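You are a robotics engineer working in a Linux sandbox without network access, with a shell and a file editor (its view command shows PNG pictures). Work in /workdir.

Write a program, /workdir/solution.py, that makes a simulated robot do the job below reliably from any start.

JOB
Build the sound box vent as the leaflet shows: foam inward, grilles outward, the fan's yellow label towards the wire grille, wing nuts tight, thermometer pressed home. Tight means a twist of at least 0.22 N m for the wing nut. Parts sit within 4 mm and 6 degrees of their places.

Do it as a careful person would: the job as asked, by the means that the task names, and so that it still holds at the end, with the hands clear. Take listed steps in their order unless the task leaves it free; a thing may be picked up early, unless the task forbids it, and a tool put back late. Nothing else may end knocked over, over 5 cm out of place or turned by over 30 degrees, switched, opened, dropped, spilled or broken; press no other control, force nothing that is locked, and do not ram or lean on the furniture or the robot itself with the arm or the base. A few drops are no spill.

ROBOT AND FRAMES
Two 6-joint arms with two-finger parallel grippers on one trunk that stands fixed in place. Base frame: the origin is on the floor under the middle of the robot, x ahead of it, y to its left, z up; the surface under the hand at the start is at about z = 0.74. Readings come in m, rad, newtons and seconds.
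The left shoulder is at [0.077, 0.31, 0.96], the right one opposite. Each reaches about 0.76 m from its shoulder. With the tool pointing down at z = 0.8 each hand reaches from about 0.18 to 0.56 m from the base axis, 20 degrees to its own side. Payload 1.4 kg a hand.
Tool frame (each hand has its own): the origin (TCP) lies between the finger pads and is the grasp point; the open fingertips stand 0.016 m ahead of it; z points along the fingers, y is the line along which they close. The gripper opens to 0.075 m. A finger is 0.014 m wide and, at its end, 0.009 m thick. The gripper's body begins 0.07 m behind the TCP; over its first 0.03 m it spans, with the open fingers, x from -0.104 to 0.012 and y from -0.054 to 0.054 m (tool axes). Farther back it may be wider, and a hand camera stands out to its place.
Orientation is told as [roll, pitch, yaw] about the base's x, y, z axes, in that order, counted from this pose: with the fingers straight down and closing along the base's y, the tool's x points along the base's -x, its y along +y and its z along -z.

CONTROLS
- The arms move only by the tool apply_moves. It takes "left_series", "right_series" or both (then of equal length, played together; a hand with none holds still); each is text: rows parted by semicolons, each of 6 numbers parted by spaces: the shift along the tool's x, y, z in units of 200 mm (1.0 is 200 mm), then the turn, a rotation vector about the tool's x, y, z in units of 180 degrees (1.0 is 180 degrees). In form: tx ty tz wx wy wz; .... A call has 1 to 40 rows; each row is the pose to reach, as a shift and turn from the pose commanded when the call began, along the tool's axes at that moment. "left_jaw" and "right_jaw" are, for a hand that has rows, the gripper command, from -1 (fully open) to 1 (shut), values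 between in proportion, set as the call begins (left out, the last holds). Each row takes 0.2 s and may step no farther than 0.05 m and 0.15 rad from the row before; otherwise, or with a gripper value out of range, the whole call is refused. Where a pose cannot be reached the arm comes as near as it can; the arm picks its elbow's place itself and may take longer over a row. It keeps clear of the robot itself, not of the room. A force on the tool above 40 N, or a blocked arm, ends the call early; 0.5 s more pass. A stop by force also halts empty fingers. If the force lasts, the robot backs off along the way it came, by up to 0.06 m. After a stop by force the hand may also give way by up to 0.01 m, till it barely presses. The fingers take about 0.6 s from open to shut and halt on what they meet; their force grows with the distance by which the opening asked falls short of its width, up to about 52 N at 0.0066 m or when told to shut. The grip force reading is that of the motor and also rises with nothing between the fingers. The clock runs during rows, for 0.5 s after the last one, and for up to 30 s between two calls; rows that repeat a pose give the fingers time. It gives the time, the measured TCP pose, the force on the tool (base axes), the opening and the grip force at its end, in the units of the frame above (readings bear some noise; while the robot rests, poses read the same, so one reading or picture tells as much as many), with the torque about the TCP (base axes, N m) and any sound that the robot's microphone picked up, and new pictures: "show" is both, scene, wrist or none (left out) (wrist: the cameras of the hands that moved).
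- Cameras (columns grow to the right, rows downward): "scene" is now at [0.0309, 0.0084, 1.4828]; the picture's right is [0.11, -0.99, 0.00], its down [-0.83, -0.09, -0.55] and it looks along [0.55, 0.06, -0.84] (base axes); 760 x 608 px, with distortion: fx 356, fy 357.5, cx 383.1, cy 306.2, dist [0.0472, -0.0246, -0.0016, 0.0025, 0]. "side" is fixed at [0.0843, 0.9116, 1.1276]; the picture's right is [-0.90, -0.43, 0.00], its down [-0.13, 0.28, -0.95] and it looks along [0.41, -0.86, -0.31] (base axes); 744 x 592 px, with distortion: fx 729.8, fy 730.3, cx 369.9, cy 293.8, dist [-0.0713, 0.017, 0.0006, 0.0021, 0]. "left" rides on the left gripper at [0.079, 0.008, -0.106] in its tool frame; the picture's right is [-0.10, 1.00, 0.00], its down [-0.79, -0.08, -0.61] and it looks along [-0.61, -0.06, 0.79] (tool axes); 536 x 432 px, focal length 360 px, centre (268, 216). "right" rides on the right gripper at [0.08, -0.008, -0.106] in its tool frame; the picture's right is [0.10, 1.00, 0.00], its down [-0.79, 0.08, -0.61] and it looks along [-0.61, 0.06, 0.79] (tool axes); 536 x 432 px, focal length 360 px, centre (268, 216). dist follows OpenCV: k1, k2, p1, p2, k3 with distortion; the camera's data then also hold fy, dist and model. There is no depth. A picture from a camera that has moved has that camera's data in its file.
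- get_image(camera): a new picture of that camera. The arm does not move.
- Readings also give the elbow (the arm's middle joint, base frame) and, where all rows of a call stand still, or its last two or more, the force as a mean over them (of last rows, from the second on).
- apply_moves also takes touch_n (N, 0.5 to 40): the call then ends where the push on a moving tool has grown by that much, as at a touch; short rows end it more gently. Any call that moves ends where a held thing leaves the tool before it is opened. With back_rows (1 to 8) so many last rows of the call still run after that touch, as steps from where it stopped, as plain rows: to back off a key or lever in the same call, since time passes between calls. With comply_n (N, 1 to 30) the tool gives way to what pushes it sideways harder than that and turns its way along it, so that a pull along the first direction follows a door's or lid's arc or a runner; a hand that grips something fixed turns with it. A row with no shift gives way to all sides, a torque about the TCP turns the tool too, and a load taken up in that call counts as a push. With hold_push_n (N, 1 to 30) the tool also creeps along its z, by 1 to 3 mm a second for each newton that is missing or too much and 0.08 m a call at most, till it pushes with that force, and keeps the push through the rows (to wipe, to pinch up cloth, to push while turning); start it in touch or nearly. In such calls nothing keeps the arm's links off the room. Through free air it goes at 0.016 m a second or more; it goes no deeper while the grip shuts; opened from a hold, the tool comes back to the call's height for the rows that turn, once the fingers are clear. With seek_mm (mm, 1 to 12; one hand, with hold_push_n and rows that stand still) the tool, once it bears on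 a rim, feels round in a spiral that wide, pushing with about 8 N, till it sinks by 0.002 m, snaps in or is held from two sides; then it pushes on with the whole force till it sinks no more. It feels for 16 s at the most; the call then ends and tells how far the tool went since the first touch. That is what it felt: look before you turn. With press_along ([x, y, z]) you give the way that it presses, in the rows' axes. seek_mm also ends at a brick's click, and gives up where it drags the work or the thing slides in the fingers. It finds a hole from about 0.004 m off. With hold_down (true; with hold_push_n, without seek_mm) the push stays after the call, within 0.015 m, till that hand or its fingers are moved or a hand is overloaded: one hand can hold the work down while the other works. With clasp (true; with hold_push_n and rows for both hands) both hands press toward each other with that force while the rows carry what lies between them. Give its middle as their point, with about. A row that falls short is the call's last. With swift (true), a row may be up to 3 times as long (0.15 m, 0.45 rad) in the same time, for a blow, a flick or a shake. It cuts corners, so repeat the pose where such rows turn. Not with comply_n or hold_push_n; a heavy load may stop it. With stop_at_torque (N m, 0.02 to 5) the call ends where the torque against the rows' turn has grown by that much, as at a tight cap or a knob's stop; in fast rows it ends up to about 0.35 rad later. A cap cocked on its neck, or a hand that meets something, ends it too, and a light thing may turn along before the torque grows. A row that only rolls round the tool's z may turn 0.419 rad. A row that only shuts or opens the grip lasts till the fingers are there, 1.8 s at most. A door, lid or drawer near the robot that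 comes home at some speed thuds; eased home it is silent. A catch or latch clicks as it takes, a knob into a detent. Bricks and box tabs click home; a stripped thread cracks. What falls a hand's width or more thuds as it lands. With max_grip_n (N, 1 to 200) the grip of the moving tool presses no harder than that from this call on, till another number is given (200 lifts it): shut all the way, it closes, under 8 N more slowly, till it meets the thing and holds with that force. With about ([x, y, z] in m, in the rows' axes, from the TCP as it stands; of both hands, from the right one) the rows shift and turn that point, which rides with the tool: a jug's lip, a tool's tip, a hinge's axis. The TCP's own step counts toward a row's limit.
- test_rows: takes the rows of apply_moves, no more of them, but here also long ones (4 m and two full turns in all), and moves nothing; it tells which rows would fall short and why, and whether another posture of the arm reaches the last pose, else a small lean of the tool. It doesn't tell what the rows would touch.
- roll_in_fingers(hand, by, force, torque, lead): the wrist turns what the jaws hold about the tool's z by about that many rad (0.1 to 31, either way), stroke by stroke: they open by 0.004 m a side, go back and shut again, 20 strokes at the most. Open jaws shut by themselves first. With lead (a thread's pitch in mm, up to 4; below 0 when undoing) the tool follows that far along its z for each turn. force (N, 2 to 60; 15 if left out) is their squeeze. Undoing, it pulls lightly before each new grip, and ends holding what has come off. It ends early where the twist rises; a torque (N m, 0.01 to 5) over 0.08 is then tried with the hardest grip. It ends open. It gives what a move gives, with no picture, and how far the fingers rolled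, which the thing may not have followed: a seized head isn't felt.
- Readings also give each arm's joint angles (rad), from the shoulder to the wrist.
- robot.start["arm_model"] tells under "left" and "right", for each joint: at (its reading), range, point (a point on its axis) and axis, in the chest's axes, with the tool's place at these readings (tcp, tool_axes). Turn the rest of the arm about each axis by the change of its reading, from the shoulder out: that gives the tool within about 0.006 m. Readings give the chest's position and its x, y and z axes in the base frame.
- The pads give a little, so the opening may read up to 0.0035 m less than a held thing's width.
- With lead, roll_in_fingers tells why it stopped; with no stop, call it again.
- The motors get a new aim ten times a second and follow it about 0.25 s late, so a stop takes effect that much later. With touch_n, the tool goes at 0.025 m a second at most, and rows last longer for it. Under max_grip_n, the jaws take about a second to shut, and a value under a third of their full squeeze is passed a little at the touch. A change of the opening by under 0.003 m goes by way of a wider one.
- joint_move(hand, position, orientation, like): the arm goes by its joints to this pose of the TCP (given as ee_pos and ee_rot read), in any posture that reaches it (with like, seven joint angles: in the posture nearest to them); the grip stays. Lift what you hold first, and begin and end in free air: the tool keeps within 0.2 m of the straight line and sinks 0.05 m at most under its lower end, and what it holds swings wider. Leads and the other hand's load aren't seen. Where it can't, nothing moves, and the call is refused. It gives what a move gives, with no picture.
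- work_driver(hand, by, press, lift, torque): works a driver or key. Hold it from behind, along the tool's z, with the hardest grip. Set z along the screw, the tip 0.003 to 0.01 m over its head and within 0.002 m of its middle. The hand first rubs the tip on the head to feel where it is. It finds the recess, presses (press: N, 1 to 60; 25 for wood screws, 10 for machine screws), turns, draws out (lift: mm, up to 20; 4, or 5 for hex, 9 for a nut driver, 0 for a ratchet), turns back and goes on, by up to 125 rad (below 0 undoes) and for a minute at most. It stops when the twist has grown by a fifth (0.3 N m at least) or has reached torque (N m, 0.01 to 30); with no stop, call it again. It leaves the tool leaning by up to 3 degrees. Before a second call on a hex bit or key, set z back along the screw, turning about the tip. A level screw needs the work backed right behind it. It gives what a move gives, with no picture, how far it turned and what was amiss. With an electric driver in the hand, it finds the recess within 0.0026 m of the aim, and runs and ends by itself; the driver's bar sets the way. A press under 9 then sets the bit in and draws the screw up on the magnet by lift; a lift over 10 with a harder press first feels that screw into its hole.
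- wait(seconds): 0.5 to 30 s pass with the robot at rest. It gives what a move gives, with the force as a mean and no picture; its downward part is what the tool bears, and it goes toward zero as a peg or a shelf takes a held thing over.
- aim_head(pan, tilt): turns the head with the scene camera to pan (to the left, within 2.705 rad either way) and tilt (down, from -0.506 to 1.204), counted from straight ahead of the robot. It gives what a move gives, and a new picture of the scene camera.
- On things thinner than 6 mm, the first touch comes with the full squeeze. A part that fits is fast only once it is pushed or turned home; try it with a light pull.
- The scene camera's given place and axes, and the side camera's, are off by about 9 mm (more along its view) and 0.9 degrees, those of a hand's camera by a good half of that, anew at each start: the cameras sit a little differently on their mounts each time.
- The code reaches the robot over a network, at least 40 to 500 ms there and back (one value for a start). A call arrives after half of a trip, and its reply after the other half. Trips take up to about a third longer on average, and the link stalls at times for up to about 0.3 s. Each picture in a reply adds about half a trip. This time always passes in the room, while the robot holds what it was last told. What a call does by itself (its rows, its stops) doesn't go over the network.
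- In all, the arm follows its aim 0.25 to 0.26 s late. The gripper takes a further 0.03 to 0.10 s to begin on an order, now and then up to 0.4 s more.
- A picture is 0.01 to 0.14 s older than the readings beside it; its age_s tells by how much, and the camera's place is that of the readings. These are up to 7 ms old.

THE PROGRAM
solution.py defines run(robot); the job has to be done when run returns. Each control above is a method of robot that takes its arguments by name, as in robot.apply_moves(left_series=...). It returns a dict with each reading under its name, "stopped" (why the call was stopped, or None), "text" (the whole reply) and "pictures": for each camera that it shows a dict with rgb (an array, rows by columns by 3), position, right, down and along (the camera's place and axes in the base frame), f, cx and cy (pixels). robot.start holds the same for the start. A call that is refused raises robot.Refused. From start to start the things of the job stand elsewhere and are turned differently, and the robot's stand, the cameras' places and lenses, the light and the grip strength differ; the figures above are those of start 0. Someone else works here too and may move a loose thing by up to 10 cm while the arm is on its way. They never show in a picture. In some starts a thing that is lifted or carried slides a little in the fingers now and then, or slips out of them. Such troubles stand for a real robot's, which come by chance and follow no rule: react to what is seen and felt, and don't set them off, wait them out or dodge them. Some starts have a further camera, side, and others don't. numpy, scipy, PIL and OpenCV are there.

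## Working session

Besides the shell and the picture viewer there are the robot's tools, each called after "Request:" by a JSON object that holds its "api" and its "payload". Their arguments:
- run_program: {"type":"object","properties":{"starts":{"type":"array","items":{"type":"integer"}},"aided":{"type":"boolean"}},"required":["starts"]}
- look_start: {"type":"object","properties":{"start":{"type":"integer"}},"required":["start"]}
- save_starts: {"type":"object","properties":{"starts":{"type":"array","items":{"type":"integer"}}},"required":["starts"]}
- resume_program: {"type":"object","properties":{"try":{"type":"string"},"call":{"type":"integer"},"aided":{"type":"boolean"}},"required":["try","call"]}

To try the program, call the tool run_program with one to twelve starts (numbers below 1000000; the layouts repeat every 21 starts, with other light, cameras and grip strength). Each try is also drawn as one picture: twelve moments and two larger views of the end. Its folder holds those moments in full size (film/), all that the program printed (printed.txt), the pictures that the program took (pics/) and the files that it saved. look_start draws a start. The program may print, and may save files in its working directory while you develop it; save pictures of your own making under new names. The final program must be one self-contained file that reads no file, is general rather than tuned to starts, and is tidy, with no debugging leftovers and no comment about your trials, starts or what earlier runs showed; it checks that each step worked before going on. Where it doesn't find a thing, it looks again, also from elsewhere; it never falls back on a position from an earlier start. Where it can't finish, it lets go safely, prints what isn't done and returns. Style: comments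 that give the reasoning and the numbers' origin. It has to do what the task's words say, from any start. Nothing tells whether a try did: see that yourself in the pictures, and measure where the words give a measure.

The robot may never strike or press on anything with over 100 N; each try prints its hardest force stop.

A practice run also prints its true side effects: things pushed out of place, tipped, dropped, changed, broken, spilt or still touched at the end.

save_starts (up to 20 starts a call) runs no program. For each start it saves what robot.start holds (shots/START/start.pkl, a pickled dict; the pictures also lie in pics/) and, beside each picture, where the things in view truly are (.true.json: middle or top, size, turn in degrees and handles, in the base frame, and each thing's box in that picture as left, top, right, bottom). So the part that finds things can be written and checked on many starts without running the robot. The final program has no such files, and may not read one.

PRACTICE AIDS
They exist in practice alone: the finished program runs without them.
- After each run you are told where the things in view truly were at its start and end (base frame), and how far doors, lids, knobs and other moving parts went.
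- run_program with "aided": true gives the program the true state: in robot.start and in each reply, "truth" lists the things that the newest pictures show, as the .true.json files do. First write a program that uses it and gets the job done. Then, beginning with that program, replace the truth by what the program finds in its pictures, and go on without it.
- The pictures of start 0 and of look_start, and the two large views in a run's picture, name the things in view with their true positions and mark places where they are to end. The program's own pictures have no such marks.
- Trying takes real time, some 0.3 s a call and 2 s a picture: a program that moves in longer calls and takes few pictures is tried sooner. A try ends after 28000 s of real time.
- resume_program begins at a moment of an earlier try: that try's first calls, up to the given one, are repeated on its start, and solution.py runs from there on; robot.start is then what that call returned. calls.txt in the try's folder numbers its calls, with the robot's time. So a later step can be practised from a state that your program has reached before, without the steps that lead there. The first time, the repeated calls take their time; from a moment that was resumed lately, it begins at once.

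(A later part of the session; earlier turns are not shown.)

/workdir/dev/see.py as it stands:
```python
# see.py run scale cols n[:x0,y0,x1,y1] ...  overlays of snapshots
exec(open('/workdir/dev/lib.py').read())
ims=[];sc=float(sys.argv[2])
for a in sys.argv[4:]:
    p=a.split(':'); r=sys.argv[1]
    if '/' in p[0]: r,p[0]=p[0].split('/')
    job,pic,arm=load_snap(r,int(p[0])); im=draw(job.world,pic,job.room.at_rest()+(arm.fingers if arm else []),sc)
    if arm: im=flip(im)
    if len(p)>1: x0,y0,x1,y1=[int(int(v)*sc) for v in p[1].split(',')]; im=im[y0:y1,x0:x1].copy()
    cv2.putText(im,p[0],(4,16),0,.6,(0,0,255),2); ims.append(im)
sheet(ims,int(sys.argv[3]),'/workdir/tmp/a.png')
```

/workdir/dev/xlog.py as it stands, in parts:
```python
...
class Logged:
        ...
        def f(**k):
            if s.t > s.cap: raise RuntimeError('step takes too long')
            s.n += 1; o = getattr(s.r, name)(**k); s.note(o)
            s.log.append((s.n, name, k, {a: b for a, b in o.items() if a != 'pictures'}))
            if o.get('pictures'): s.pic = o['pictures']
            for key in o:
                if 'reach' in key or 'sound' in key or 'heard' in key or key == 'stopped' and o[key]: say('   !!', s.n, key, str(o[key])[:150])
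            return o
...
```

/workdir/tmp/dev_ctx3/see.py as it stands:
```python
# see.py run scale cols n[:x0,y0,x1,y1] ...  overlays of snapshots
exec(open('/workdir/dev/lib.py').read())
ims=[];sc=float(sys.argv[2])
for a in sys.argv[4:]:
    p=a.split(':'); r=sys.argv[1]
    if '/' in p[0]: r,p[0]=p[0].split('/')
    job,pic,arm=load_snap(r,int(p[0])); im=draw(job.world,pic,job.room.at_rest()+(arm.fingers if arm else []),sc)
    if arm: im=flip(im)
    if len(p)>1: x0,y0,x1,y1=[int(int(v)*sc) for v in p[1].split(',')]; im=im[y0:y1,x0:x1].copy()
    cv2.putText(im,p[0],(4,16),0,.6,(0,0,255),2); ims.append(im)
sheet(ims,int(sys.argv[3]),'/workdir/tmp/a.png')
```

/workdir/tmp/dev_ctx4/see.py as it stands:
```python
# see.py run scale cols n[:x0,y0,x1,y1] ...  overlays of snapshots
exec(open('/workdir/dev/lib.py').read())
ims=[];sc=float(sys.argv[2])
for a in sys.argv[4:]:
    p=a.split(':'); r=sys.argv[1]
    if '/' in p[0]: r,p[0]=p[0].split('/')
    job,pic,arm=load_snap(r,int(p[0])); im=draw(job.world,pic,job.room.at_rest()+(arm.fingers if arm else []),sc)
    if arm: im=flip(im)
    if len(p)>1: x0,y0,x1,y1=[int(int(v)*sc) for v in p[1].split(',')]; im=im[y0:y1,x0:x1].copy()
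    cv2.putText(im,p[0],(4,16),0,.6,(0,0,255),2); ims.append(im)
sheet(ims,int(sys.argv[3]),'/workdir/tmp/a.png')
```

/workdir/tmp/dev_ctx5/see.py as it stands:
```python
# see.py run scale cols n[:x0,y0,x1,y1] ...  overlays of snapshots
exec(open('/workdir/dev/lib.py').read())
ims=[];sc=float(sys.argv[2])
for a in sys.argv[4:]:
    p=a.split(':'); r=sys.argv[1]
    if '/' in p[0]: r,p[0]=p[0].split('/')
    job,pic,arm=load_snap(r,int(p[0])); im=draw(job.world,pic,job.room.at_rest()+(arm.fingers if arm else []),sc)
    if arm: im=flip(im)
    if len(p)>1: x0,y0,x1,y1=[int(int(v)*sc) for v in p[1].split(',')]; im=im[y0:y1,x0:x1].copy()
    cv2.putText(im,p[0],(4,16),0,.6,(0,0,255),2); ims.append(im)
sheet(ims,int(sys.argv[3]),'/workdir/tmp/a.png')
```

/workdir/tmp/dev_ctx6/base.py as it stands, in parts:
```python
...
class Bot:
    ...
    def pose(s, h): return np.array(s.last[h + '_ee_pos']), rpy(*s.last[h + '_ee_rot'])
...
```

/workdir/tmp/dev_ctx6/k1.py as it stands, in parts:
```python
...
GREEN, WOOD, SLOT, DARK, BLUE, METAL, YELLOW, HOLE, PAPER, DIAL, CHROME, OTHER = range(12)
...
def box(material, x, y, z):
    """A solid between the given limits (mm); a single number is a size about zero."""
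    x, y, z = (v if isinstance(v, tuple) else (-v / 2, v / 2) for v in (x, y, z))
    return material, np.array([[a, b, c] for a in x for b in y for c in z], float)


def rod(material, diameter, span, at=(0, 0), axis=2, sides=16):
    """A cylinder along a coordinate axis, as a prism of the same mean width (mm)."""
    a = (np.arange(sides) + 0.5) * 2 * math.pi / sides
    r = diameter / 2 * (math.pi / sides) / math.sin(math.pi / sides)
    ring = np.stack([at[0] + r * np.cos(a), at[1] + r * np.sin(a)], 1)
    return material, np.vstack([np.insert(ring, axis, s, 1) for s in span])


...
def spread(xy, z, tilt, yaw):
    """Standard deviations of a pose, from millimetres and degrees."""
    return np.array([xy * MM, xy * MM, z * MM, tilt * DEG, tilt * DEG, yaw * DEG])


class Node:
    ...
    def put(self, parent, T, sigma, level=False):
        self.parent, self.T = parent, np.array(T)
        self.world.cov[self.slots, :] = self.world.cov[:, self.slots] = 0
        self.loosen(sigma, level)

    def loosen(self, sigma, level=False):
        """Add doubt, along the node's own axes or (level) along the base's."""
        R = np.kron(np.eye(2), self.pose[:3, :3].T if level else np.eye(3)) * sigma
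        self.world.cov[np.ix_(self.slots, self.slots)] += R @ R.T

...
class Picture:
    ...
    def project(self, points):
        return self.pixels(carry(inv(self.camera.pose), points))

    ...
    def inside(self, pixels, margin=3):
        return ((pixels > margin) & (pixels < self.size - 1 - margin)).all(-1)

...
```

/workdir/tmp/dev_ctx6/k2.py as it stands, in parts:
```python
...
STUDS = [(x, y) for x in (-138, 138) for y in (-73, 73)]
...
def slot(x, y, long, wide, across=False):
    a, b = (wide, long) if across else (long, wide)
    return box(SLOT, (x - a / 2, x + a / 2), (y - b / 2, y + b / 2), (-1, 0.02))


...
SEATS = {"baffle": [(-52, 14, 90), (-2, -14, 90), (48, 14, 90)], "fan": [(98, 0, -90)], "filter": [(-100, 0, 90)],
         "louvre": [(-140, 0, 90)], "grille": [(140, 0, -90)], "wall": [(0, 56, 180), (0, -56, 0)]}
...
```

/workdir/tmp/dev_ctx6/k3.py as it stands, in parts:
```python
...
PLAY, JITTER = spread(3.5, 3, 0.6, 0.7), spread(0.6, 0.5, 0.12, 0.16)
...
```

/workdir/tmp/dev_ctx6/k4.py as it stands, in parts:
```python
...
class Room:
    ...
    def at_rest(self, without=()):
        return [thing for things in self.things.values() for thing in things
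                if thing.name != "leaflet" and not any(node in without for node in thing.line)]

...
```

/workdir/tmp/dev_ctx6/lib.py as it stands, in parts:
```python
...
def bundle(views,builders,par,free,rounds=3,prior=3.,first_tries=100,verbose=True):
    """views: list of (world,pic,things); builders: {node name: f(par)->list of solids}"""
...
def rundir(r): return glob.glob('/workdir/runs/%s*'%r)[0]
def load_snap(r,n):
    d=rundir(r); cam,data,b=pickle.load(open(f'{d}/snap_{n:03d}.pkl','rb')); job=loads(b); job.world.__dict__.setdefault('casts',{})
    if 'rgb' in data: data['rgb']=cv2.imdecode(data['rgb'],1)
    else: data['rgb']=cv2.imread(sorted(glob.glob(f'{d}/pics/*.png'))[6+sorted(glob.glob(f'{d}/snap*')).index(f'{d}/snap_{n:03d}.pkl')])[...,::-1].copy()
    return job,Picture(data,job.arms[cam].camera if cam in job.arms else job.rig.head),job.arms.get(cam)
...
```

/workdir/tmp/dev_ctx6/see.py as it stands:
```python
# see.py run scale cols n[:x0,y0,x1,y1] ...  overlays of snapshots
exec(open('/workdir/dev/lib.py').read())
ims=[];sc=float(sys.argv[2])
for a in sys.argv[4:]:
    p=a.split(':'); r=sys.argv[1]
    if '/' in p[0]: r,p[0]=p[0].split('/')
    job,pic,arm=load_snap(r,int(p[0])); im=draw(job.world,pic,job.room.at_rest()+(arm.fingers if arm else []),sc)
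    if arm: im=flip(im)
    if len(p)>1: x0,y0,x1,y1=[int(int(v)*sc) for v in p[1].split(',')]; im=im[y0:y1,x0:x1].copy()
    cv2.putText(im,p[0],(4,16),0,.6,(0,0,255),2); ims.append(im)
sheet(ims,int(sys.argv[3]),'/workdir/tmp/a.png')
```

```bash
cd /workdir; sed -n '/== step 4/,/TROUBLE/p' runs/023_start119/out.txt | grep -v "@" | cut -c1-150 | head -70; echo ...; sed -n '/TROUBLE the baffle does not go home 131/,/== step 5/p' runs/023_start119/out.txt | grep -v "@" | cut -c1-150 | tail -22
```

```text
== step 4 (baffle 1) call 35 cpu 58.34 t 115.40
   glance left 0.63 0.76 [0.1 0.1 -2.1] [0.8 0.7 -0.7]
   find baffle False 2.95 (0.77 20423.64 10279.67) (3.43 3.45 1.94 0.85 2.23 3.44) 7201 [521.4 417.8 788.3] [0.0 0.0 1.0] 154.93
   truth baffle [531.0 414.0 788.0] -25.00 0 belief off [-9.6 3.8 0.3]
  plan baffle ((left [0.0 0.0 75.0] [-0.3 -0.0 -1.0] 2)) 2.82 2 0
   loosened after 0.50 0.50
   glance left 0.55 0.50 [-2.3 3.2 -2.2] [0.4 -0.1 0.3]
   confirm baffle 1 0.79 11583.95 0.95 [0.1 -2.4 0.4] [0.1 -0.0 0.1]
   width 0.02 0.021 grip off [-2.3 0.9 -1.6] [-0.1 -0.1 0.1]
   glance left 0.52 0.69 [-2.7 -2.1 2.1] [0.2 -0.3 -0.2]
   confirm baffle 1 0.87 17264.54 0.97 [-1.1 -0.2 -0.2] [-0.2 0.4 0.1]
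   aim [2.1 -0.6 1.9] [0.0 -0.2 -0.5]
   aim [1.3 -1.9 -1.9] [0.1 0.0 -0.2]
   aim [1.5 -0.0 -1.2] [-0.0 -0.2 -0.2]
   down 8.02 [-1.0 1.3 10.2] [0.1 7.3 -0.2] [0.0 0.1 4.0]
   down -0.15 [-3.7 2.2 2.2] [1.2 7.6 0.1] [-2.0 2.4 -0.3]
   down 7.00 [-1.6 4.0 7.6] [1.0 1.8 -0.0] [-2.5 3.0 1.7]
   down 4.23 [-3.7 2.1 4.5] [0.6 0.9 0.1] [-1.9 2.8 -0.2]
   glance left 0.54 0.69 [-0.3 1.5 1.6] [-0.4 -0.2 0.1]
   confirm baffle 1 0.87 17251.65 0.97 [0.0 0.2 -0.0] [0.1 -0.0 -0.0]
   aim [2.5 0.9 2.5] [0.0 -0.3 -0.3]
   aim [0.2 -1.4 1.2] [0.1 0.1 -0.2]
   down 4.38 [-2.7 1.1 6.7] [0.2 7.5 -0.2] [0.3 0.5 0.9]
   down 6.55 [2.3 6.4 6.9] [1.3 1.1 -0.2] [-2.5 2.8 2.8]
   down 6.48 [1.8 6.2 6.6] [1.1 0.3 -0.5] [-2.5 3.2 2.8]
   aim [0.4 -0.8 -1.4] [-0.0 -0.4 -0.4]
   down 4.41 [-3.7 0.2 6.7] [0.4 7.5 0.3] [0.2 0.0 0.5]
   down 7.10 [2.2 6.1 7.5] [1.5 1.4 -0.2] [-2.7 3.4 3.0]
   down 7.15 [1.6 5.7 7.2] [1.3 0.2 -0.7] [-2.9 3.9 3.3]
   glance left 0.52 0.70 [-0.6 0.6 1.4] [-0.2 -0.1 -0.0]
   confirm baffle 1 0.87 17249.01 0.97 [-0.1 0.1 0.0] [0.1 0.1 -0.0]
   aim [2.1 -0.7 0.9] [0.1 -0.5 -0.1]
   aim [0.2 -0.8 -2.0] [-0.1 0.1 -0.1]
   down 4.07 [-2.3 1.3 6.3] [0.4 7.2 -0.0] [0.7 0.6 1.1]
   down 6.40 [5.1 6.9 6.7] [1.3 1.0 -0.4] [-1.8 3.5 2.1]
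   down 6.65 [4.3 6.3 6.6] [1.0 -0.1 -0.8] [-4.2 3.3 2.4]
  TROUBLE the baffle does not go home 86
...
   down 7.85 [-2.3 1.1 10.1] [0.4 7.4 0.2] [-0.5 0.7 4.0]
   down 1.39 [-3.4 3.5 3.7] [1.1 7.7 -0.0] [-1.3 3.9 -0.4]
   down 7.47 [5.4 6.8 7.7] [1.3 0.9 -0.2] [-2.4 3.1 2.4]
   down 7.78 [5.4 6.3 7.8] [1.0 0.0 -0.8] [-2.9 3.3 3.7]
   glance left 0.51 0.72 [0.2 2.2 0.8] [-0.6 0.0 -0.0]
   confirm baffle 1 0.86 17339.69 0.97 [0.1 -0.0 0.3] [0.0 0.1 0.0]
   aim [0.2 -1.1 1.6] [0.2 -0.2 -0.2]
   down 5.63 [-2.7 1.3 7.8] [0.3 7.3 0.2] [0.1 -0.2 0.4]
   down -0.15 [-2.7 0.6 2.2] [0.4 7.8 -0.3] [-2.8 3.5 -0.9]
   down 7.08 [3.6 8.0 7.5] [1.5 1.2 -0.4] [-2.8 3.6 2.1]
   down 7.10 [3.1 7.7 7.2] [1.3 0.4 -0.6] [-2.8 1.4 3.2]
   aim [2.7 0.4 -0.0] [-0.1 -0.5 -0.3]
   aim [-0.3 -0.0 -0.4] [0.0 0.1 -0.0]
   down 4.77 [-4.4 1.6 7.1] [0.3 7.7 0.1] [0.4 -0.3 0.8]
   down 5.17 [-1.6 0.5 7.5] [0.6 7.5 0.0] [-1.0 2.1 1.2]
   down 6.95 [-0.8 3.1 7.6] [0.5 1.9 -0.1] [-1.8 4.3 3.0]
   down 2.42 [-3.1 0.8 2.8] [-0.1 1.1 -0.2] [-0.8 2.0 0.8]
   glance left 0.51 0.73 [2.7 1.1 0.4] [-0.6 0.5 0.2]
   confirm baffle 1 0.92 11033.35 0.96 [-0.5 0.0 -2.5] [-0.1 0.2 -0.2]
   lies [-0.5 0.0 -2.5] [-0.1 0.2 -0.2]
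   truth baffle [340.0 -85.0 795.0] -1.00 0 belief off [-7.9 1.0 -0.8]
== step 5 (baffle 0) call 165 cpu 87.55 t 378.80
```

```bash
cd /workdir; export OMP_NUM_THREADS=1 OPENBLAS_NUM_THREADS=1; ls runs/023_start108 | grep snap | head -30 | tr '\n' ' '; cat > tmp/t2.py <<'EOF'
exec(open('/workdir/dev/lib.py').read())
views=[]
for r,ns in (('023_start108',(6,11,15,26,47,69,96)),('023_start119',(6,11,34,164,198)),('022_start87',(11,)),('021_start85',(6,)),('020_start55',(6,11))):
    for n in ns:
        try: job,pic,arm=load_snap(r,n)
        except Exception as e: print('no',r,n); continue
        arm.hand.loosen(PLAY)
        fl=job.room.things['floor'][0]; fl.loosen(spread(1,3,.3,.3))
        views.append((job.world,pic,[t for t in job.room.at_rest() if t is fl or t.parent is fl]))
def floor(p):
    return [box(WOOD, p['L'], p['W'], (-p['T'], 0)), slot(98, 0, 82, 27.3, True),
                   *[slot(x, y, 121.3, 13.8) for x, y, _ in SEATS["wall"]],
                   *[slot(x, y, 37.6, 13.6, True) for kind in ("baffle", "filter", "louvre", "grille") for x, y, _ in SEATS[kind]],
                   *[rod(METAL, 5.7, (0, p['S']), at, sides=8) for at in STUDS]]
def baffle(p): return [box(WOOD,60,12,(p['B'],p['H'])),box(WOOD,36,12,(-9,p['B']))]+[box(DARK, 58, (6 * side, 10.5 * side), (p['F0'], p['F1'])) for side in (1, -1)]
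bundle(views,dict(floor=floor,baffle=baffle),dict(L=320,W=170,T=18,S=115.5,H=87,B=0,F0=3,F1=85),['T','S','H','F0','F1','L','W'],rounds=4)
EOF
python tmp/t2.py
```

```text
snap_006.pkl snap_008.pkl snap_011.pkl snap_013.pkl snap_015.pkl snap_027.pkl snap_030.pkl snap_032.pkl snap_039.pkl snap_048.pkl snap_050.pkl snap_052.pkl snap_061.pkl snap_070.pkl snap_072.pkl snap_074.pkl snap_076.pkl snap_083.pkl snap_097.pkl snap_100.pkl snap_1002.pkl snap_1018.pkl snap_102.pkl snap_1025.pkl snap_1028.pkl snap_1037.pkl snap_1048.pkl snap_1065.pkl snap_1084.pkl snap_1098.pkl no 023_start108 26
no 023_start108 47
no 023_start108 69
no 023_start108 96
no 023_start119 34
no 023_start119 164
no 023_start119 198
round 0 q 0.741 rms 0.375 step 1.32
round 1 q 0.744 rms 0.359 step 0.38
round 2 q 0.744 rms 0.365 step 0.04
round 3 q 0.740 rms 0.422 step 0.00
T 18.92(2.80), S 115.30(0.20), H 87.00(3.00), F0 3.00(3.00), F1 85.00(3.00), L 320.54(0.14), W 170.04(0.09)
```

```bash
cd /workdir; export OMP_NUM_THREADS=1 OPENBLAS_NUM_THREADS=1; cat > tmp/t2.py <<'EOF'
exec(open('/workdir/dev/lib.py').read())
def floor(p):
    return [box(WOOD, p['L'], p['W'], (-p['T'], 0)), slot(98, 0, 82, 27.3, True),
                   *[slot(x, y, 121.3, 13.8) for x, y, _ in SEATS["wall"]],
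                   *[slot(x, y, 37.6, 13.6, True) for kind in ("baffle", "filter", "louvre", "grille") for x, y, _ in SEATS[kind]],
                   *[rod(METAL, 5.7, (0, p['S']), at, sides=8) for at in STUDS]]
def baffle(p): return [box(WOOD,60,12,(p['B'],p['H'])),box(WOOD,36,12,(-9,p['B']))]+[box(DARK, 58, (6 * side, 10.5 * side), (p['F0'], p['F1'])) for side in (1, -1)]
def filt(p): return [box(BLUE,88,12,(p['B2'],p['H2'])),box(BLUE,36,12,(-9,p['B2']))]
def fan(p): return [box(DARK, 79.8, 24.9, (-9, p['FH'])), rod(YELLOW, 32, (11, 12.47), (0, p['FC']), 1)]
def wall(p): return [box(WOOD,292,12,(p['B3'],p['H3'])),box(WOOD,120,12,(-9,p['B3'])), box(DARK, 286, (6, 10.4), (2, 85))]
views=[]
for r,lo,hi in (('023_start108',48,325),('023_start119',35,565),('022_start87',40,300)):
    ns=sorted(int(f.split('_')[-1][:-4]) for f in glob.glob(rundir(r)+'/snap_*')); ns=[n for n in ns if lo<=n<=hi]; c=0
    for n in ns[::2]:
        job,pic,arm=load_snap(r,n)
        if not arm or arm.held: continue
        fl=job.room.things['floor'][0]
        if not pic.inside(pic.project(fl.pose[:3,3]),20): continue
        arm.hand.loosen(PLAY); fl.loosen(spread(1,3,.3,.3))
        th=[t for t in job.room.at_rest() if t is fl or t.parent is fl]
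        for t in th[1:]:
            if t.parent is fl: T=t.T.copy(); T[2,3]=0; t.put(fl,T,spread(.5,0,.7,.6))
        views.append((job.world,pic,th))
print(len(views))
bundle(views,dict(floor=floor,baffle=baffle,filter=filt,fan=fan,wall=wall),dict(L=320,W=170,T=18,S=115.5,H=87,B=0,F0=3,F1=85,B2=0,H2=87,FH=70.8,FC=31,B3=0,H3=87),['T','S','H','B','F0','F1','L','W','B2','H2','FH','FC','B3','H3'],rounds=4)
EOF
python tmp/t2.py
```

```text
26
round 0 q 0.680 rms 0.575 step 1.96
round 1 q 0.702 rms 0.523 step 0.97
round 2 q 0.707 rms 0.506 step 0.34
round 3 q 0.707 rms 0.503 step 0.17
T 16.87(0.22), S 115.73(0.11), H 83.78(0.08), B -1.48(0.40), F0 1.16(0.15), F1 81.93(0.08), L 320.46(0.08), W 169.95(0.08), B2 -0.51(0.28), H2 85.61(0.12), FH 67.37(0.18), FC 29.27(1.32), B3 -1.21(0.75), H3 85.17(0.09)
```

```bash
cd /workdir; grep -n "TAB\b\|TALL\|RACKED\|RACK_BAF\|STANDS\|0\.104" dev/k[0-9].py dev/mock.py dev/xlog.py | cut -c1-210; sed -n 24,48p dev/k1.py
```

```text
dev/k2.py:8:TALL, TAB, LID = 87, 9, 9
dev/k2.py:19:    return Shape(box(material, length, 12, (0, TALL)), box(material, tab, 12, (-TAB, 0)), *faces)
dev/k2.py:31:RACKED = {"filter": [(0, 0, 0)], "louvre": [(-118, 0, 180)], "grille": [(118, 0, 180)],
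dev/k2.py:33:RACK_BAFFLES = [(x, 57.3, 0) for x in (-105.7, 0, 105.7)]
dev/k2.py:44:    "rack": Shape(box(WOOD, 332.5, (-25, 197), (-18, 0)), *[slot(x, y, 37.6, 13.6) for x, y, _ in RACK_BAFFLES]),
dev/k2.py:51:    "fan": Shape(box(DARK, 79.8, 24.9, (-TAB, 79.8 - TAB)), rod(YELLOW, 32, (11, 12.47), (0, 40 - TAB), 1)),
dev/k2.py:58:STANDS = dict(floor=18, lid=0, rack=18, tray=38, buffer=0, nut=0, leaflet=0, fan=TAB, baffle=TAB, filter=TAB,
dev/k2.py:59:              louvre=TAB, grille=TAB, wall=TAB)
dev/k4.py:59:        found.insert(0, about(np.array([0, 0, TALL * MM / 2]), 1, (180,) if kind in ("baffle", "wall") else (90, 180, 270)))
dev/k4.py:134:            found = [(rack, at) for at in RACKED[kind]] + [(floor, at) for at in SEATS[kind]]
dev/k4.py:138:            found = [(rack, at) for at in RACK_BAFFLES + RACKED["filter"] + RACKED["louvre"] + RACKED["grille"]]
dev/k4.py:250:        for kind, contents in (("rack", RACKED), ("leaflet", {}), ("tray", ON_TRAY), ("floor", {}), ("lid", {})):
dev/k6.py:11:HALF_TAB = dict(baffle=0.018, filter=0.018, louvre=0.018, grille=0.018, fan=0.04, wall=0.06)
dev/k6.py:171:        if thing and thing.line[-1].name in STANDS:
dev/k6.py:189:        thing, half = arm.held, HALF_TAB.get(arm.held.name, 0) * bool(seat.depth)
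dev/k6.py:218:            way = [(height, 0.002), (0.104, 0.002)] + [(h, seat.aside) for h in (0.104, 0.07, 0.035)]
dev/k6.py:448:        seats = [Seat(board, T, TAB * MM, 0.007 * np.sign(T[1, 3] * T[1, 1]) * (board.name == "floor" and abs(T[1, 3]) > 0.05))
dev/k7.py:71:        return [Seat(self.floor, place(x, y, yaw + a), TAB * MM, -0.0065 * (kind == "wall")) for a in ((0, 180) if both else (0,))]
dev/k7.py:112:        seat = Seat(self.floor, place(0, 0, 0, TALL), (STUD_TOP - TALL) * MM)
dev/k7.py:130:        self.bring(self.room.things["buffer"][k], self.studs("buffer", TALL + LID))
dev/mock.py:41:    for board,C in((rack,RACKED),(tray,ON_TRAY)):
dev/mock.py:69:        if k==12: tele(job,job.lid,[Seat(job.floor,place(0,0,0,TALL))])
dev/mock.py:86:                tele(job,job.lid,[Seat(job.floor,place(0,0,0,TALL))]) if k==12 else step()
dev/xlog.py:58:        if not hasattr(job, 'seated'): job.seated = {t: [Seat(job.floor, t.T, TAB * MM)] for t in job.room.at_rest() if t.parent is job.floor and t.name in SEATS}
class Shape:
    def __init__(self, *solids):
        planes, edges, faces, self.first = [], [], [], []
        self.solids = solids
        for material, corners in solids:
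            hull = ConvexHull(corners * MM)
            eq = hull.equations
            self.first.append(sum(map(len, planes)))
            planes.append(eq[np.unique(eq.round(5), axis=0, return_index=True)[1]])
            for i, triangle in enumerate(hull.simplices):
                faces.append([*hull.points[triangle], eq[i, :3], [material] * 3])
                for k, j in enumerate(hull.neighbors[i]):
                    if j > i and eq[i, :3] @ eq[j, :3] < 0.9999:
                        edges.append([*hull.points[np.delete(triangle, k)], eq[i, :3], eq[j, :3]])
        self.material = np.repeat([m for m, _ in solids], [len(p) for p in planes])
        self.planes, self.edges = np.vstack(planes), np.array(edges)
        self.corners = np.vstack([c for _, c in solids]) * MM
        self.centre = (self.corners.min(0) + self.corners.max(0)) / 2
        self.radius = np.linalg.norm(self.corners - self.centre, axis=1).max()
        self.faces = np.array(faces)
        # For keeping clear, each solid but the mere markings counts as the box around it.
        limits = np.array([(c.min(0), c.max(0)) for _, c in solids if np.ptp(c, axis=0).min() > 1.6]) * MM
        self.frames, self.halves = pose(limits.mean(1)), (limits[:, 1] - limits[:, 0]) / 2
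```

```bash
cd /workdir; sed -n '/== step 9/,/TROUBLE/p' runs/023_start119/out.txt | grep -v "@" | cut -c1-150 | head -50; echo ...; sed -n '/== step 11/,/== step 12/p' runs/023_start119/out.txt | grep -v "inspect" | cut -c1-150 | tail -50
```

```text
== step 9 (grille 0) call 307 cpu 121.71 t 670.40
  plan grille ((left [-33.0 1.5 75.0] [-0.9 -0.0 -0.4] 1)) 14.50 2 0
   loosened after 0 0
   glance left 0.39 0 [0.0 0.0 0.0] [0.0 0.0 0.0]
   confirm grille 1 0.64 19103.50 1.00 [0.0 -0.2 -0.0] [0.0 0.0 -0.3]
   width 0.0113 0.01502 grip off [0.3 0.1 -1.0] [0.1 0.7 0.2]
   loosened after 0.41 0.41
   glance left 0.32 0.41 [3.4 -0.2 1.3] [0.1 -0.0 1.0]
   confirm grille 1 0.45 55368.14 0.99 [2.0 0.9 0.2] [0.2 -0.4 0.7]
   confirm grille 4 0.60 57115.96 0.99 [-0.4 1.1 -1.9] [0.0 0.7 0.9]
   aim [0.8 1.2 -2.0] [-0.0 0.4 -0.1]
   down 8.41 [-5.0 1.7 10.7] [0.7 7.4 0.2] [-0.2 0.5 1.5]
   down 9.41 [-2.7 -1.5 11.7] [0.3 7.5 0.3] [-0.2 5.1 2.7]
   down 9.12 [3.8 2.0 9.5] [0.2 1.3 0.2] [-2.2 6.6 2.2]
   down 9.33 [-0.8 8.2 9.7] [1.4 1.2 -0.4] [-3.1 5.2 2.5]
   glance left 0.41 0.50 [-1.1 0.1 3.0] [-0.1 -0.1 1.5]
   confirm grille 1 0.55 57407.44 0.99 [0.1 0.2 -0.2] [0.1 -0.1 0.0]
   aim [4.3 -0.2 1.9] [-0.3 -0.5 -0.4]
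   aim [0.1 -4.0 2.4] [0.2 -0.2 -0.3]
   aim [0.9 -7.4 6.9] [0.5 -0.6 -1.7]
   down 13.64 [-4.8 4.1 16.0] [1.1 7.7 0.0] [-2.0 3.6 3.4]
   down 13.02 [-3.3 4.0 15.4] [1.9 7.8 0.1] [-1.0 5.8 4.2]
   down 9.76 [7.3 6.2 10.1] [1.2 1.1 -0.0] [-2.7 6.2 2.6]
   down 9.73 [-0.3 11.4 10.2] [1.8 1.4 -0.6] [-2.7 6.7 3.5]
   aim [2.1 -3.1 1.4] [0.0 -0.5 -0.6]
   aim [0.1 -0.0 1.5] [-0.1 -0.1 -0.1]
   down 12.96 [-2.3 2.8 15.2] [0.4 7.5 0.0] [-0.3 1.6 1.5]
   down 13.58 [-3.9 3.7 15.9] [1.6 7.7 0.1] [-2.8 4.9 3.5]
   down 9.88 [9.1 6.2 10.2] [0.7 1.0 -0.6] [-1.9 6.3 3.3]
   down 10.45 [-0.7 11.5 10.8] [2.0 1.2 -0.4] [-2.2 3.0 3.0]
   loosened after 0.47 0.46
   glance left 0.34 0.47 [0.5 -0.1 3.1] [-0.2 0.0 1.6]
   confirm grille 1 0.42 57237.59 0.99 [0.4 0.1 0.4] [0.0 -0.4 -0.0]
   confirm grille 4 0.51 57529.62 0.99 [-0.8 0.9 -0.1] [0.7 0.5 -0.0]
   aim [1.5 2.3 0.3] [-0.2 -0.2 0.3]
   aim [-1.0 -2.1 1.7] [0.2 0.2 -0.5]
   aim [-0.8 -0.9 1.0] [0.1 0.0 0.1]
   down 12.68 [-4.6 4.1 15.0] [1.1 7.5 0.2] [-0.6 2.4 3.9]
   down 13.07 [-1.5 1.6 15.4] [0.6 7.8 0.1] [-2.0 5.9 2.3]
   down 9.02 [8.1 6.0 9.4] [1.0 1.1 -0.1] [-2.0 5.2 2.7]
   down 9.20 [-0.9 10.8 9.7] [1.9 1.4 -0.3] [-1.0 3.1 2.7]
  TROUBLE the grille does not go home 359
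...
   glance left 0.60 0.84 [-1.1 0.9 -2.2] [0.5 0.4 -0.1]
      @494
   confirm wall 1 0.79 16369.06 0.95 [0.1 0.4 0.0] [-0.1 -0.0 0.1]
   width 0.0159 0.0164 grip off [-0.8 -0.1 0.4] [-0.2 -0.5 0.0]
   glance left 0.43 0.84 [0.6 1.8 0.5] [-0.3 0.1 -0.1]
      @502
   confirm wall 1 0.74 26575.18 0.98 [-0.9 -0.1 1.4] [0.1 0.4 -0.3]
   down -2.06 [0.2 1.6 -2.1] [0.2 0.4 0.1] [-0.3 -0.2 1.8]
   down -2.57 [-1.3 1.6 -2.6] [0.2 0.3 0.3] [-0.3 -0.8 7.0]
   glance left 0.47 0.71 [-1.2 -3.1 -0.9] [0.5 0.3 0.1]
      @508
   confirm wall 1 0.82 14439.94 0.97 [5.0 -1.7 0.2] [0.0 -0.3 0.2]
   lies [4.1 0.1 0.2] [0.0 -0.3 0.2]
   truth wall [430.0 270.0 808.0] -100.00 0 belief off [-8.4 0.8 -1.2]
  plan wall ((left [24.0 2.2 75.0] [-0.4 -0.0 -0.9] 1)) 4.05 2 0
   glance left 0.58 0.91 [0.7 -1.8 -1.2] [0.5 0.7 -0.7]
      @510
   confirm wall 1 0.87 16466.76 0.98 [-2.0 0.0 0.4] [0.0 0.3 0.2]
   width 0.0162 0.0164 grip off [0.1 0.6 0.1] [-0.3 -0.1 0.2]
   glance left 0.43 0.65 [0.9 1.1 0.9] [-0.5 0.7 -0.1]
      @519
   confirm wall 1 0.83 19625.39 0.97 [-0.5 -0.2 0.0] [-0.0 0.3 0.4]
  TROUBLE the wall is held up on its way down 525
  plan wall ((left [24.1 2.2 75.0] [-0.4 0.0 -0.9] 1)) 3.63 2 0
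   glance left 0.39 0.66 [-4.7 2.4 -6.8] [-1.2 -0.9 0.5]
      @528
   confirm wall 1 0.84 19834.95 0.98 [-0.2 -0.1 -0.0] [-0.1 0.2 0.0]
  TROUBLE the wall is held up on its way down 533
   find rack False 3.41 (0.77 28926.00 12179.47) (3.91 2.35 1.21 0.86) 241 [493.6 255.1 749.5] [0.0 0.0 1.0] -0.42
   find tray False 3.17 (0.75 28095.54 12544.74) (3.67 2.76 2.10 2.16 2.04 2.77 2.15) 12721 [411.8 -386.7 758.4] [-0.0 0.0 1.0] -0.30
   find floor False 2.99 (0.71 36538.36 17671.43) (3.49 1.57 1.04 1.27 1.56) 10417 [347.8 -89.6 806.2] [0.0 -0.0 1.0] -90.88
   find lid False 3.67 (0.86 16525.07 7077.57) (4.17 4.05 2.47 2.35 4.05) 11233 [616.8 -57.5 754.3] [0.0 0.0 1.0] -89.96
  plan wall ((left [24.1 2.2 75.1] [-0.4 0.0 -0.9] 1)) 3.72 2 0
   glance left 0.42 0.68 [-2.4 0.6 -0.8] [-0.8 0.2 0.3]
      @538
   confirm wall 1 0.82 20011.07 0.97 [-0.3 -0.1 0.0] [-0.1 0.2 -0.1]
   glance left 0.43 0.58 [0.8 -2.7 0.4] [0.5 1.0 -0.1]
      @549
   confirm wall 1 0.81 20089.04 0.97 [-0.2 -0.0 -0.0] [-0.1 0.1 -0.0]
   aim [-0.4 0.1 -0.8] [0.0 0.4 0.3]
   down 4.99 [-3.9 -0.5 7.4] [3.0 2.3 -0.1] [0.0 -0.3 0.9]
   down 3.44 [-4.1 -0.8 6.4] [3.9 2.9 -0.1] [1.7 0.2 5.1]
   down 1.86 [-0.8 -0.5 3.6] [0.2 1.7 -0.3] [3.1 -3.2 -1.7]
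   down -2.17 [-1.2 0.6 -1.6] [0.3 0.5 -0.0] [-3.7 3.0 -0.7]
   glance left 0.48 0.57 [3.3 -2.0 -0.1] [0.2 0.6 -0.3]
      @558
   confirm wall 1 0.68 11834.58 0.98 [0.0 -0.1 -1.1] [0.0 -0.1 -0.2]
   lies [0.0 -0.1 -1.1] [0.0 -0.1 -0.2]
   truth wall [408.0 -91.0 795.0] 89.00 0 belief off [-6.9 1.3 0.2]
== step 12  call 558 cpu 201.68 t 1234.30
```

```bash
cd /workdir; cat tmp/lg.py; python tmp/lg.py 023_start119 left 518 550 | cut -c1-170; python dev/see.py 023_start119 1.5 2 519 528 538 549
```

```text
exec(open('/workdir/dev/lib.py').read())
L=pickle.load(open(rundir(sys.argv[1])+'/log.pkl','rb')); h=sys.argv[2]
for n,name,k,o in L:
    if int(sys.argv[3])<=n<=int(sys.argv[4]) and h+'_ee_pos' in o:
        rows=k.get(h+'_series'); r=np.array([[float(v) for v in x.split()] for x in rows.split(';')]) if rows else np.zeros((1,6))
        print(n,name[:5],len(r),_f(np.array(o[h+'_ee_pos'])*1e3),_f(np.array(o[h+'_ee_rot'])/DEG),'F',_f(np.array(o[h+'_wrist_force'])),'M',_f(np.array(o[h+'_wrist_torque'])*100),'w %.1f'%(o[h+'_grip_width']*1e3),{a:b for a,b in k.items() if 'series' not in a},o.get('stopped') or '')
518 apply 34 [400.9 -73.7 951.8] [0.8 -24.9 -93.4] F [4.7 -4.6 -1.1] M [9.0 -1.0 6.0] w 16.2 {'left_jaw': 1.0} 
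520 apply 3 [402.7 -74.9 964.6] [1.3 -26.2 -93.8] F [-3.7 4.4 -3.5] M [5.0 -1.0 5.0] w 16.2 {} 
521 apply 2 [403.0 -80.2 964.9] [1.9 -26.9 -94.4] F [-0.9 2.5 -2.0] M [7.0 -2.0 0.0] w 16.2 {} 
522 apply 3 [401.1 -75.1 937.3] [0.3 -25.9 -93.3] F [5.0 -3.8 -0.7] M [7.0 -2.0 -2.0] w 16.2 {} 
523 apply 2 [401.3 -77.5 937.0] [1.2 -26.1 -94.0] F [4.3 -3.5 -1.2] M [3.0 4.0 0.0] w 16.2 {} 
524 apply 2 [412.2 -80.6 942.4] [1.9 -26.7 -94.2] F [-3.5 3.2 -2.4] M [3.0 -5.0 6.0] w 16.2 {} 
525 apply 4 [410.0 -82.7 919.3] [1.8 -28.3 -94.7] F [3.4 -3.0 1.5] M [-8.0 8.0 -2.0] w 16.2 {} 
526 apply 5 [410.5 -82.4 960.7] [2.1 -28.6 -94.9] F [-2.8 3.3 -2.9] M [1.0 0.0 2.0] w 16.2 {} 
527 apply 6 [398.8 -73.3 951.8] [-0.4 -24.3 -92.7] F [4.0 -3.7 0.2] M [1.0 3.0 -6.0] w 16.2 {'left_jaw': 1.0} 
529 apply 2 [402.3 -74.4 956.9] [0.3 -25.1 -92.9] F [-4.6 3.5 -3.4] M [5.0 -4.0 4.0] w 16.2 {} 
530 apply 2 [400.1 -77.3 957.7] [-0.1 -25.4 -93.4] F [1.0 0.3 -0.7] M [3.0 0.0 2.0] w 16.2 {} 
531 apply 3 [402.6 -75.5 935.5] [0.6 -25.7 -93.6] F [4.9 -4.8 -0.7] M [-1.0 6.0 2.0] w 16.2 {} 
532 apply 2 [408.9 -77.7 935.1] [0.6 -25.6 -93.7] F [-4.0 3.7 -2.7] M [4.0 -2.0 2.0] w 16.2 {} 
533 apply 4 [408.7 -83.3 918.7] [1.3 -28.1 -94.5] F [2.2 -3.3 3.7] M [-14.0 13.0 -6.0] w 16.2 {} 
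534 apply 5 [410.3 -82.1 961.3] [2.1 -28.1 -94.6] F [-4.2 3.8 -2.7] M [3.0 -3.0 -1.0] w 16.2 {} 
535 apply 32 [249.0 479.3 1022.2] [0.0 -5.9 28.6] F [1.8 1.0 -0.3] M [-3.0 -4.0 -3.0] w 16.2 {'left_jaw': 1.0} 
537 apply 32 [397.7 -76.1 950.3] [-0.6 -24.5 -93.3] F [4.3 -4.8 -0.3] M [5.0 1.0 2.0] w 16.2 {'left_jaw': 1.0} 
539 apply 3 [401.5 -76.7 966.6] [1.2 -26.1 -93.9] F [-0.4 0.4 -3.9] M [6.0 -5.0 4.0] w 16.2 {} 
540 apply 2 [400.8 -76.5 965.1] [0.9 -25.9 -93.7] F [-2.0 2.1 -2.9] M [5.0 -6.0 -1.0] w 16.2 {} 
541 apply 4 [403.8 -78.9 934.7] [0.6 -26.1 -93.6] F [3.1 -4.7 0.2] M [7.0 0.0 4.0] w 16.2 {} 
542 apply 2 [403.8 -75.9 937.3] [0.6 -25.6 -93.4] F [0.1 -0.9 -3.4] M [-2.0 0.0 -1.0] w 16.2 {} 
543 apply 2 [413.5 -76.2 939.2] [0.9 -26.0 -93.0] F [-4.5 4.0 -3.3] M [5.0 -3.0 1.0] w 16.2 {} 
544 apply 4 [409.8 -78.2 903.6] [0.4 -26.0 -93.4] F [4.2 -4.2 -1.1] M [6.0 -2.0 3.0] w 16.2 {} 
545 apply 2 [415.6 -78.4 906.4] [1.6 -26.4 -93.7] F [-0.1 -0.6 -3.0] M [8.0 5.0 0.0] w 16.2 {} 
546 apply 4 [409.6 -76.0 866.9] [0.9 -25.5 -93.4] F [-0.6 -0.9 -0.1] M [3.0 2.0 -2.0] w 16.2 {} 
547 apply 2 [413.0 -76.3 869.5] [1.1 -25.9 -93.4] F [-3.9 3.8 -2.6] M [4.0 0.0 6.0] w 16.2 {} 
548 apply 3 [411.2 -74.5 854.1] [-1.6 -27.7 -92.4] F [0.5 -0.3 -0.4] M [6.0 -1.0 1.0] w 16.2 {} 
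550 apply 2 [412.3 -75.6 849.6] [-1.4 -28.6 -92.7] F [3.5 -3.7 -2.0] M [12.0 1.0 1.0] w 16.2 {} 
```

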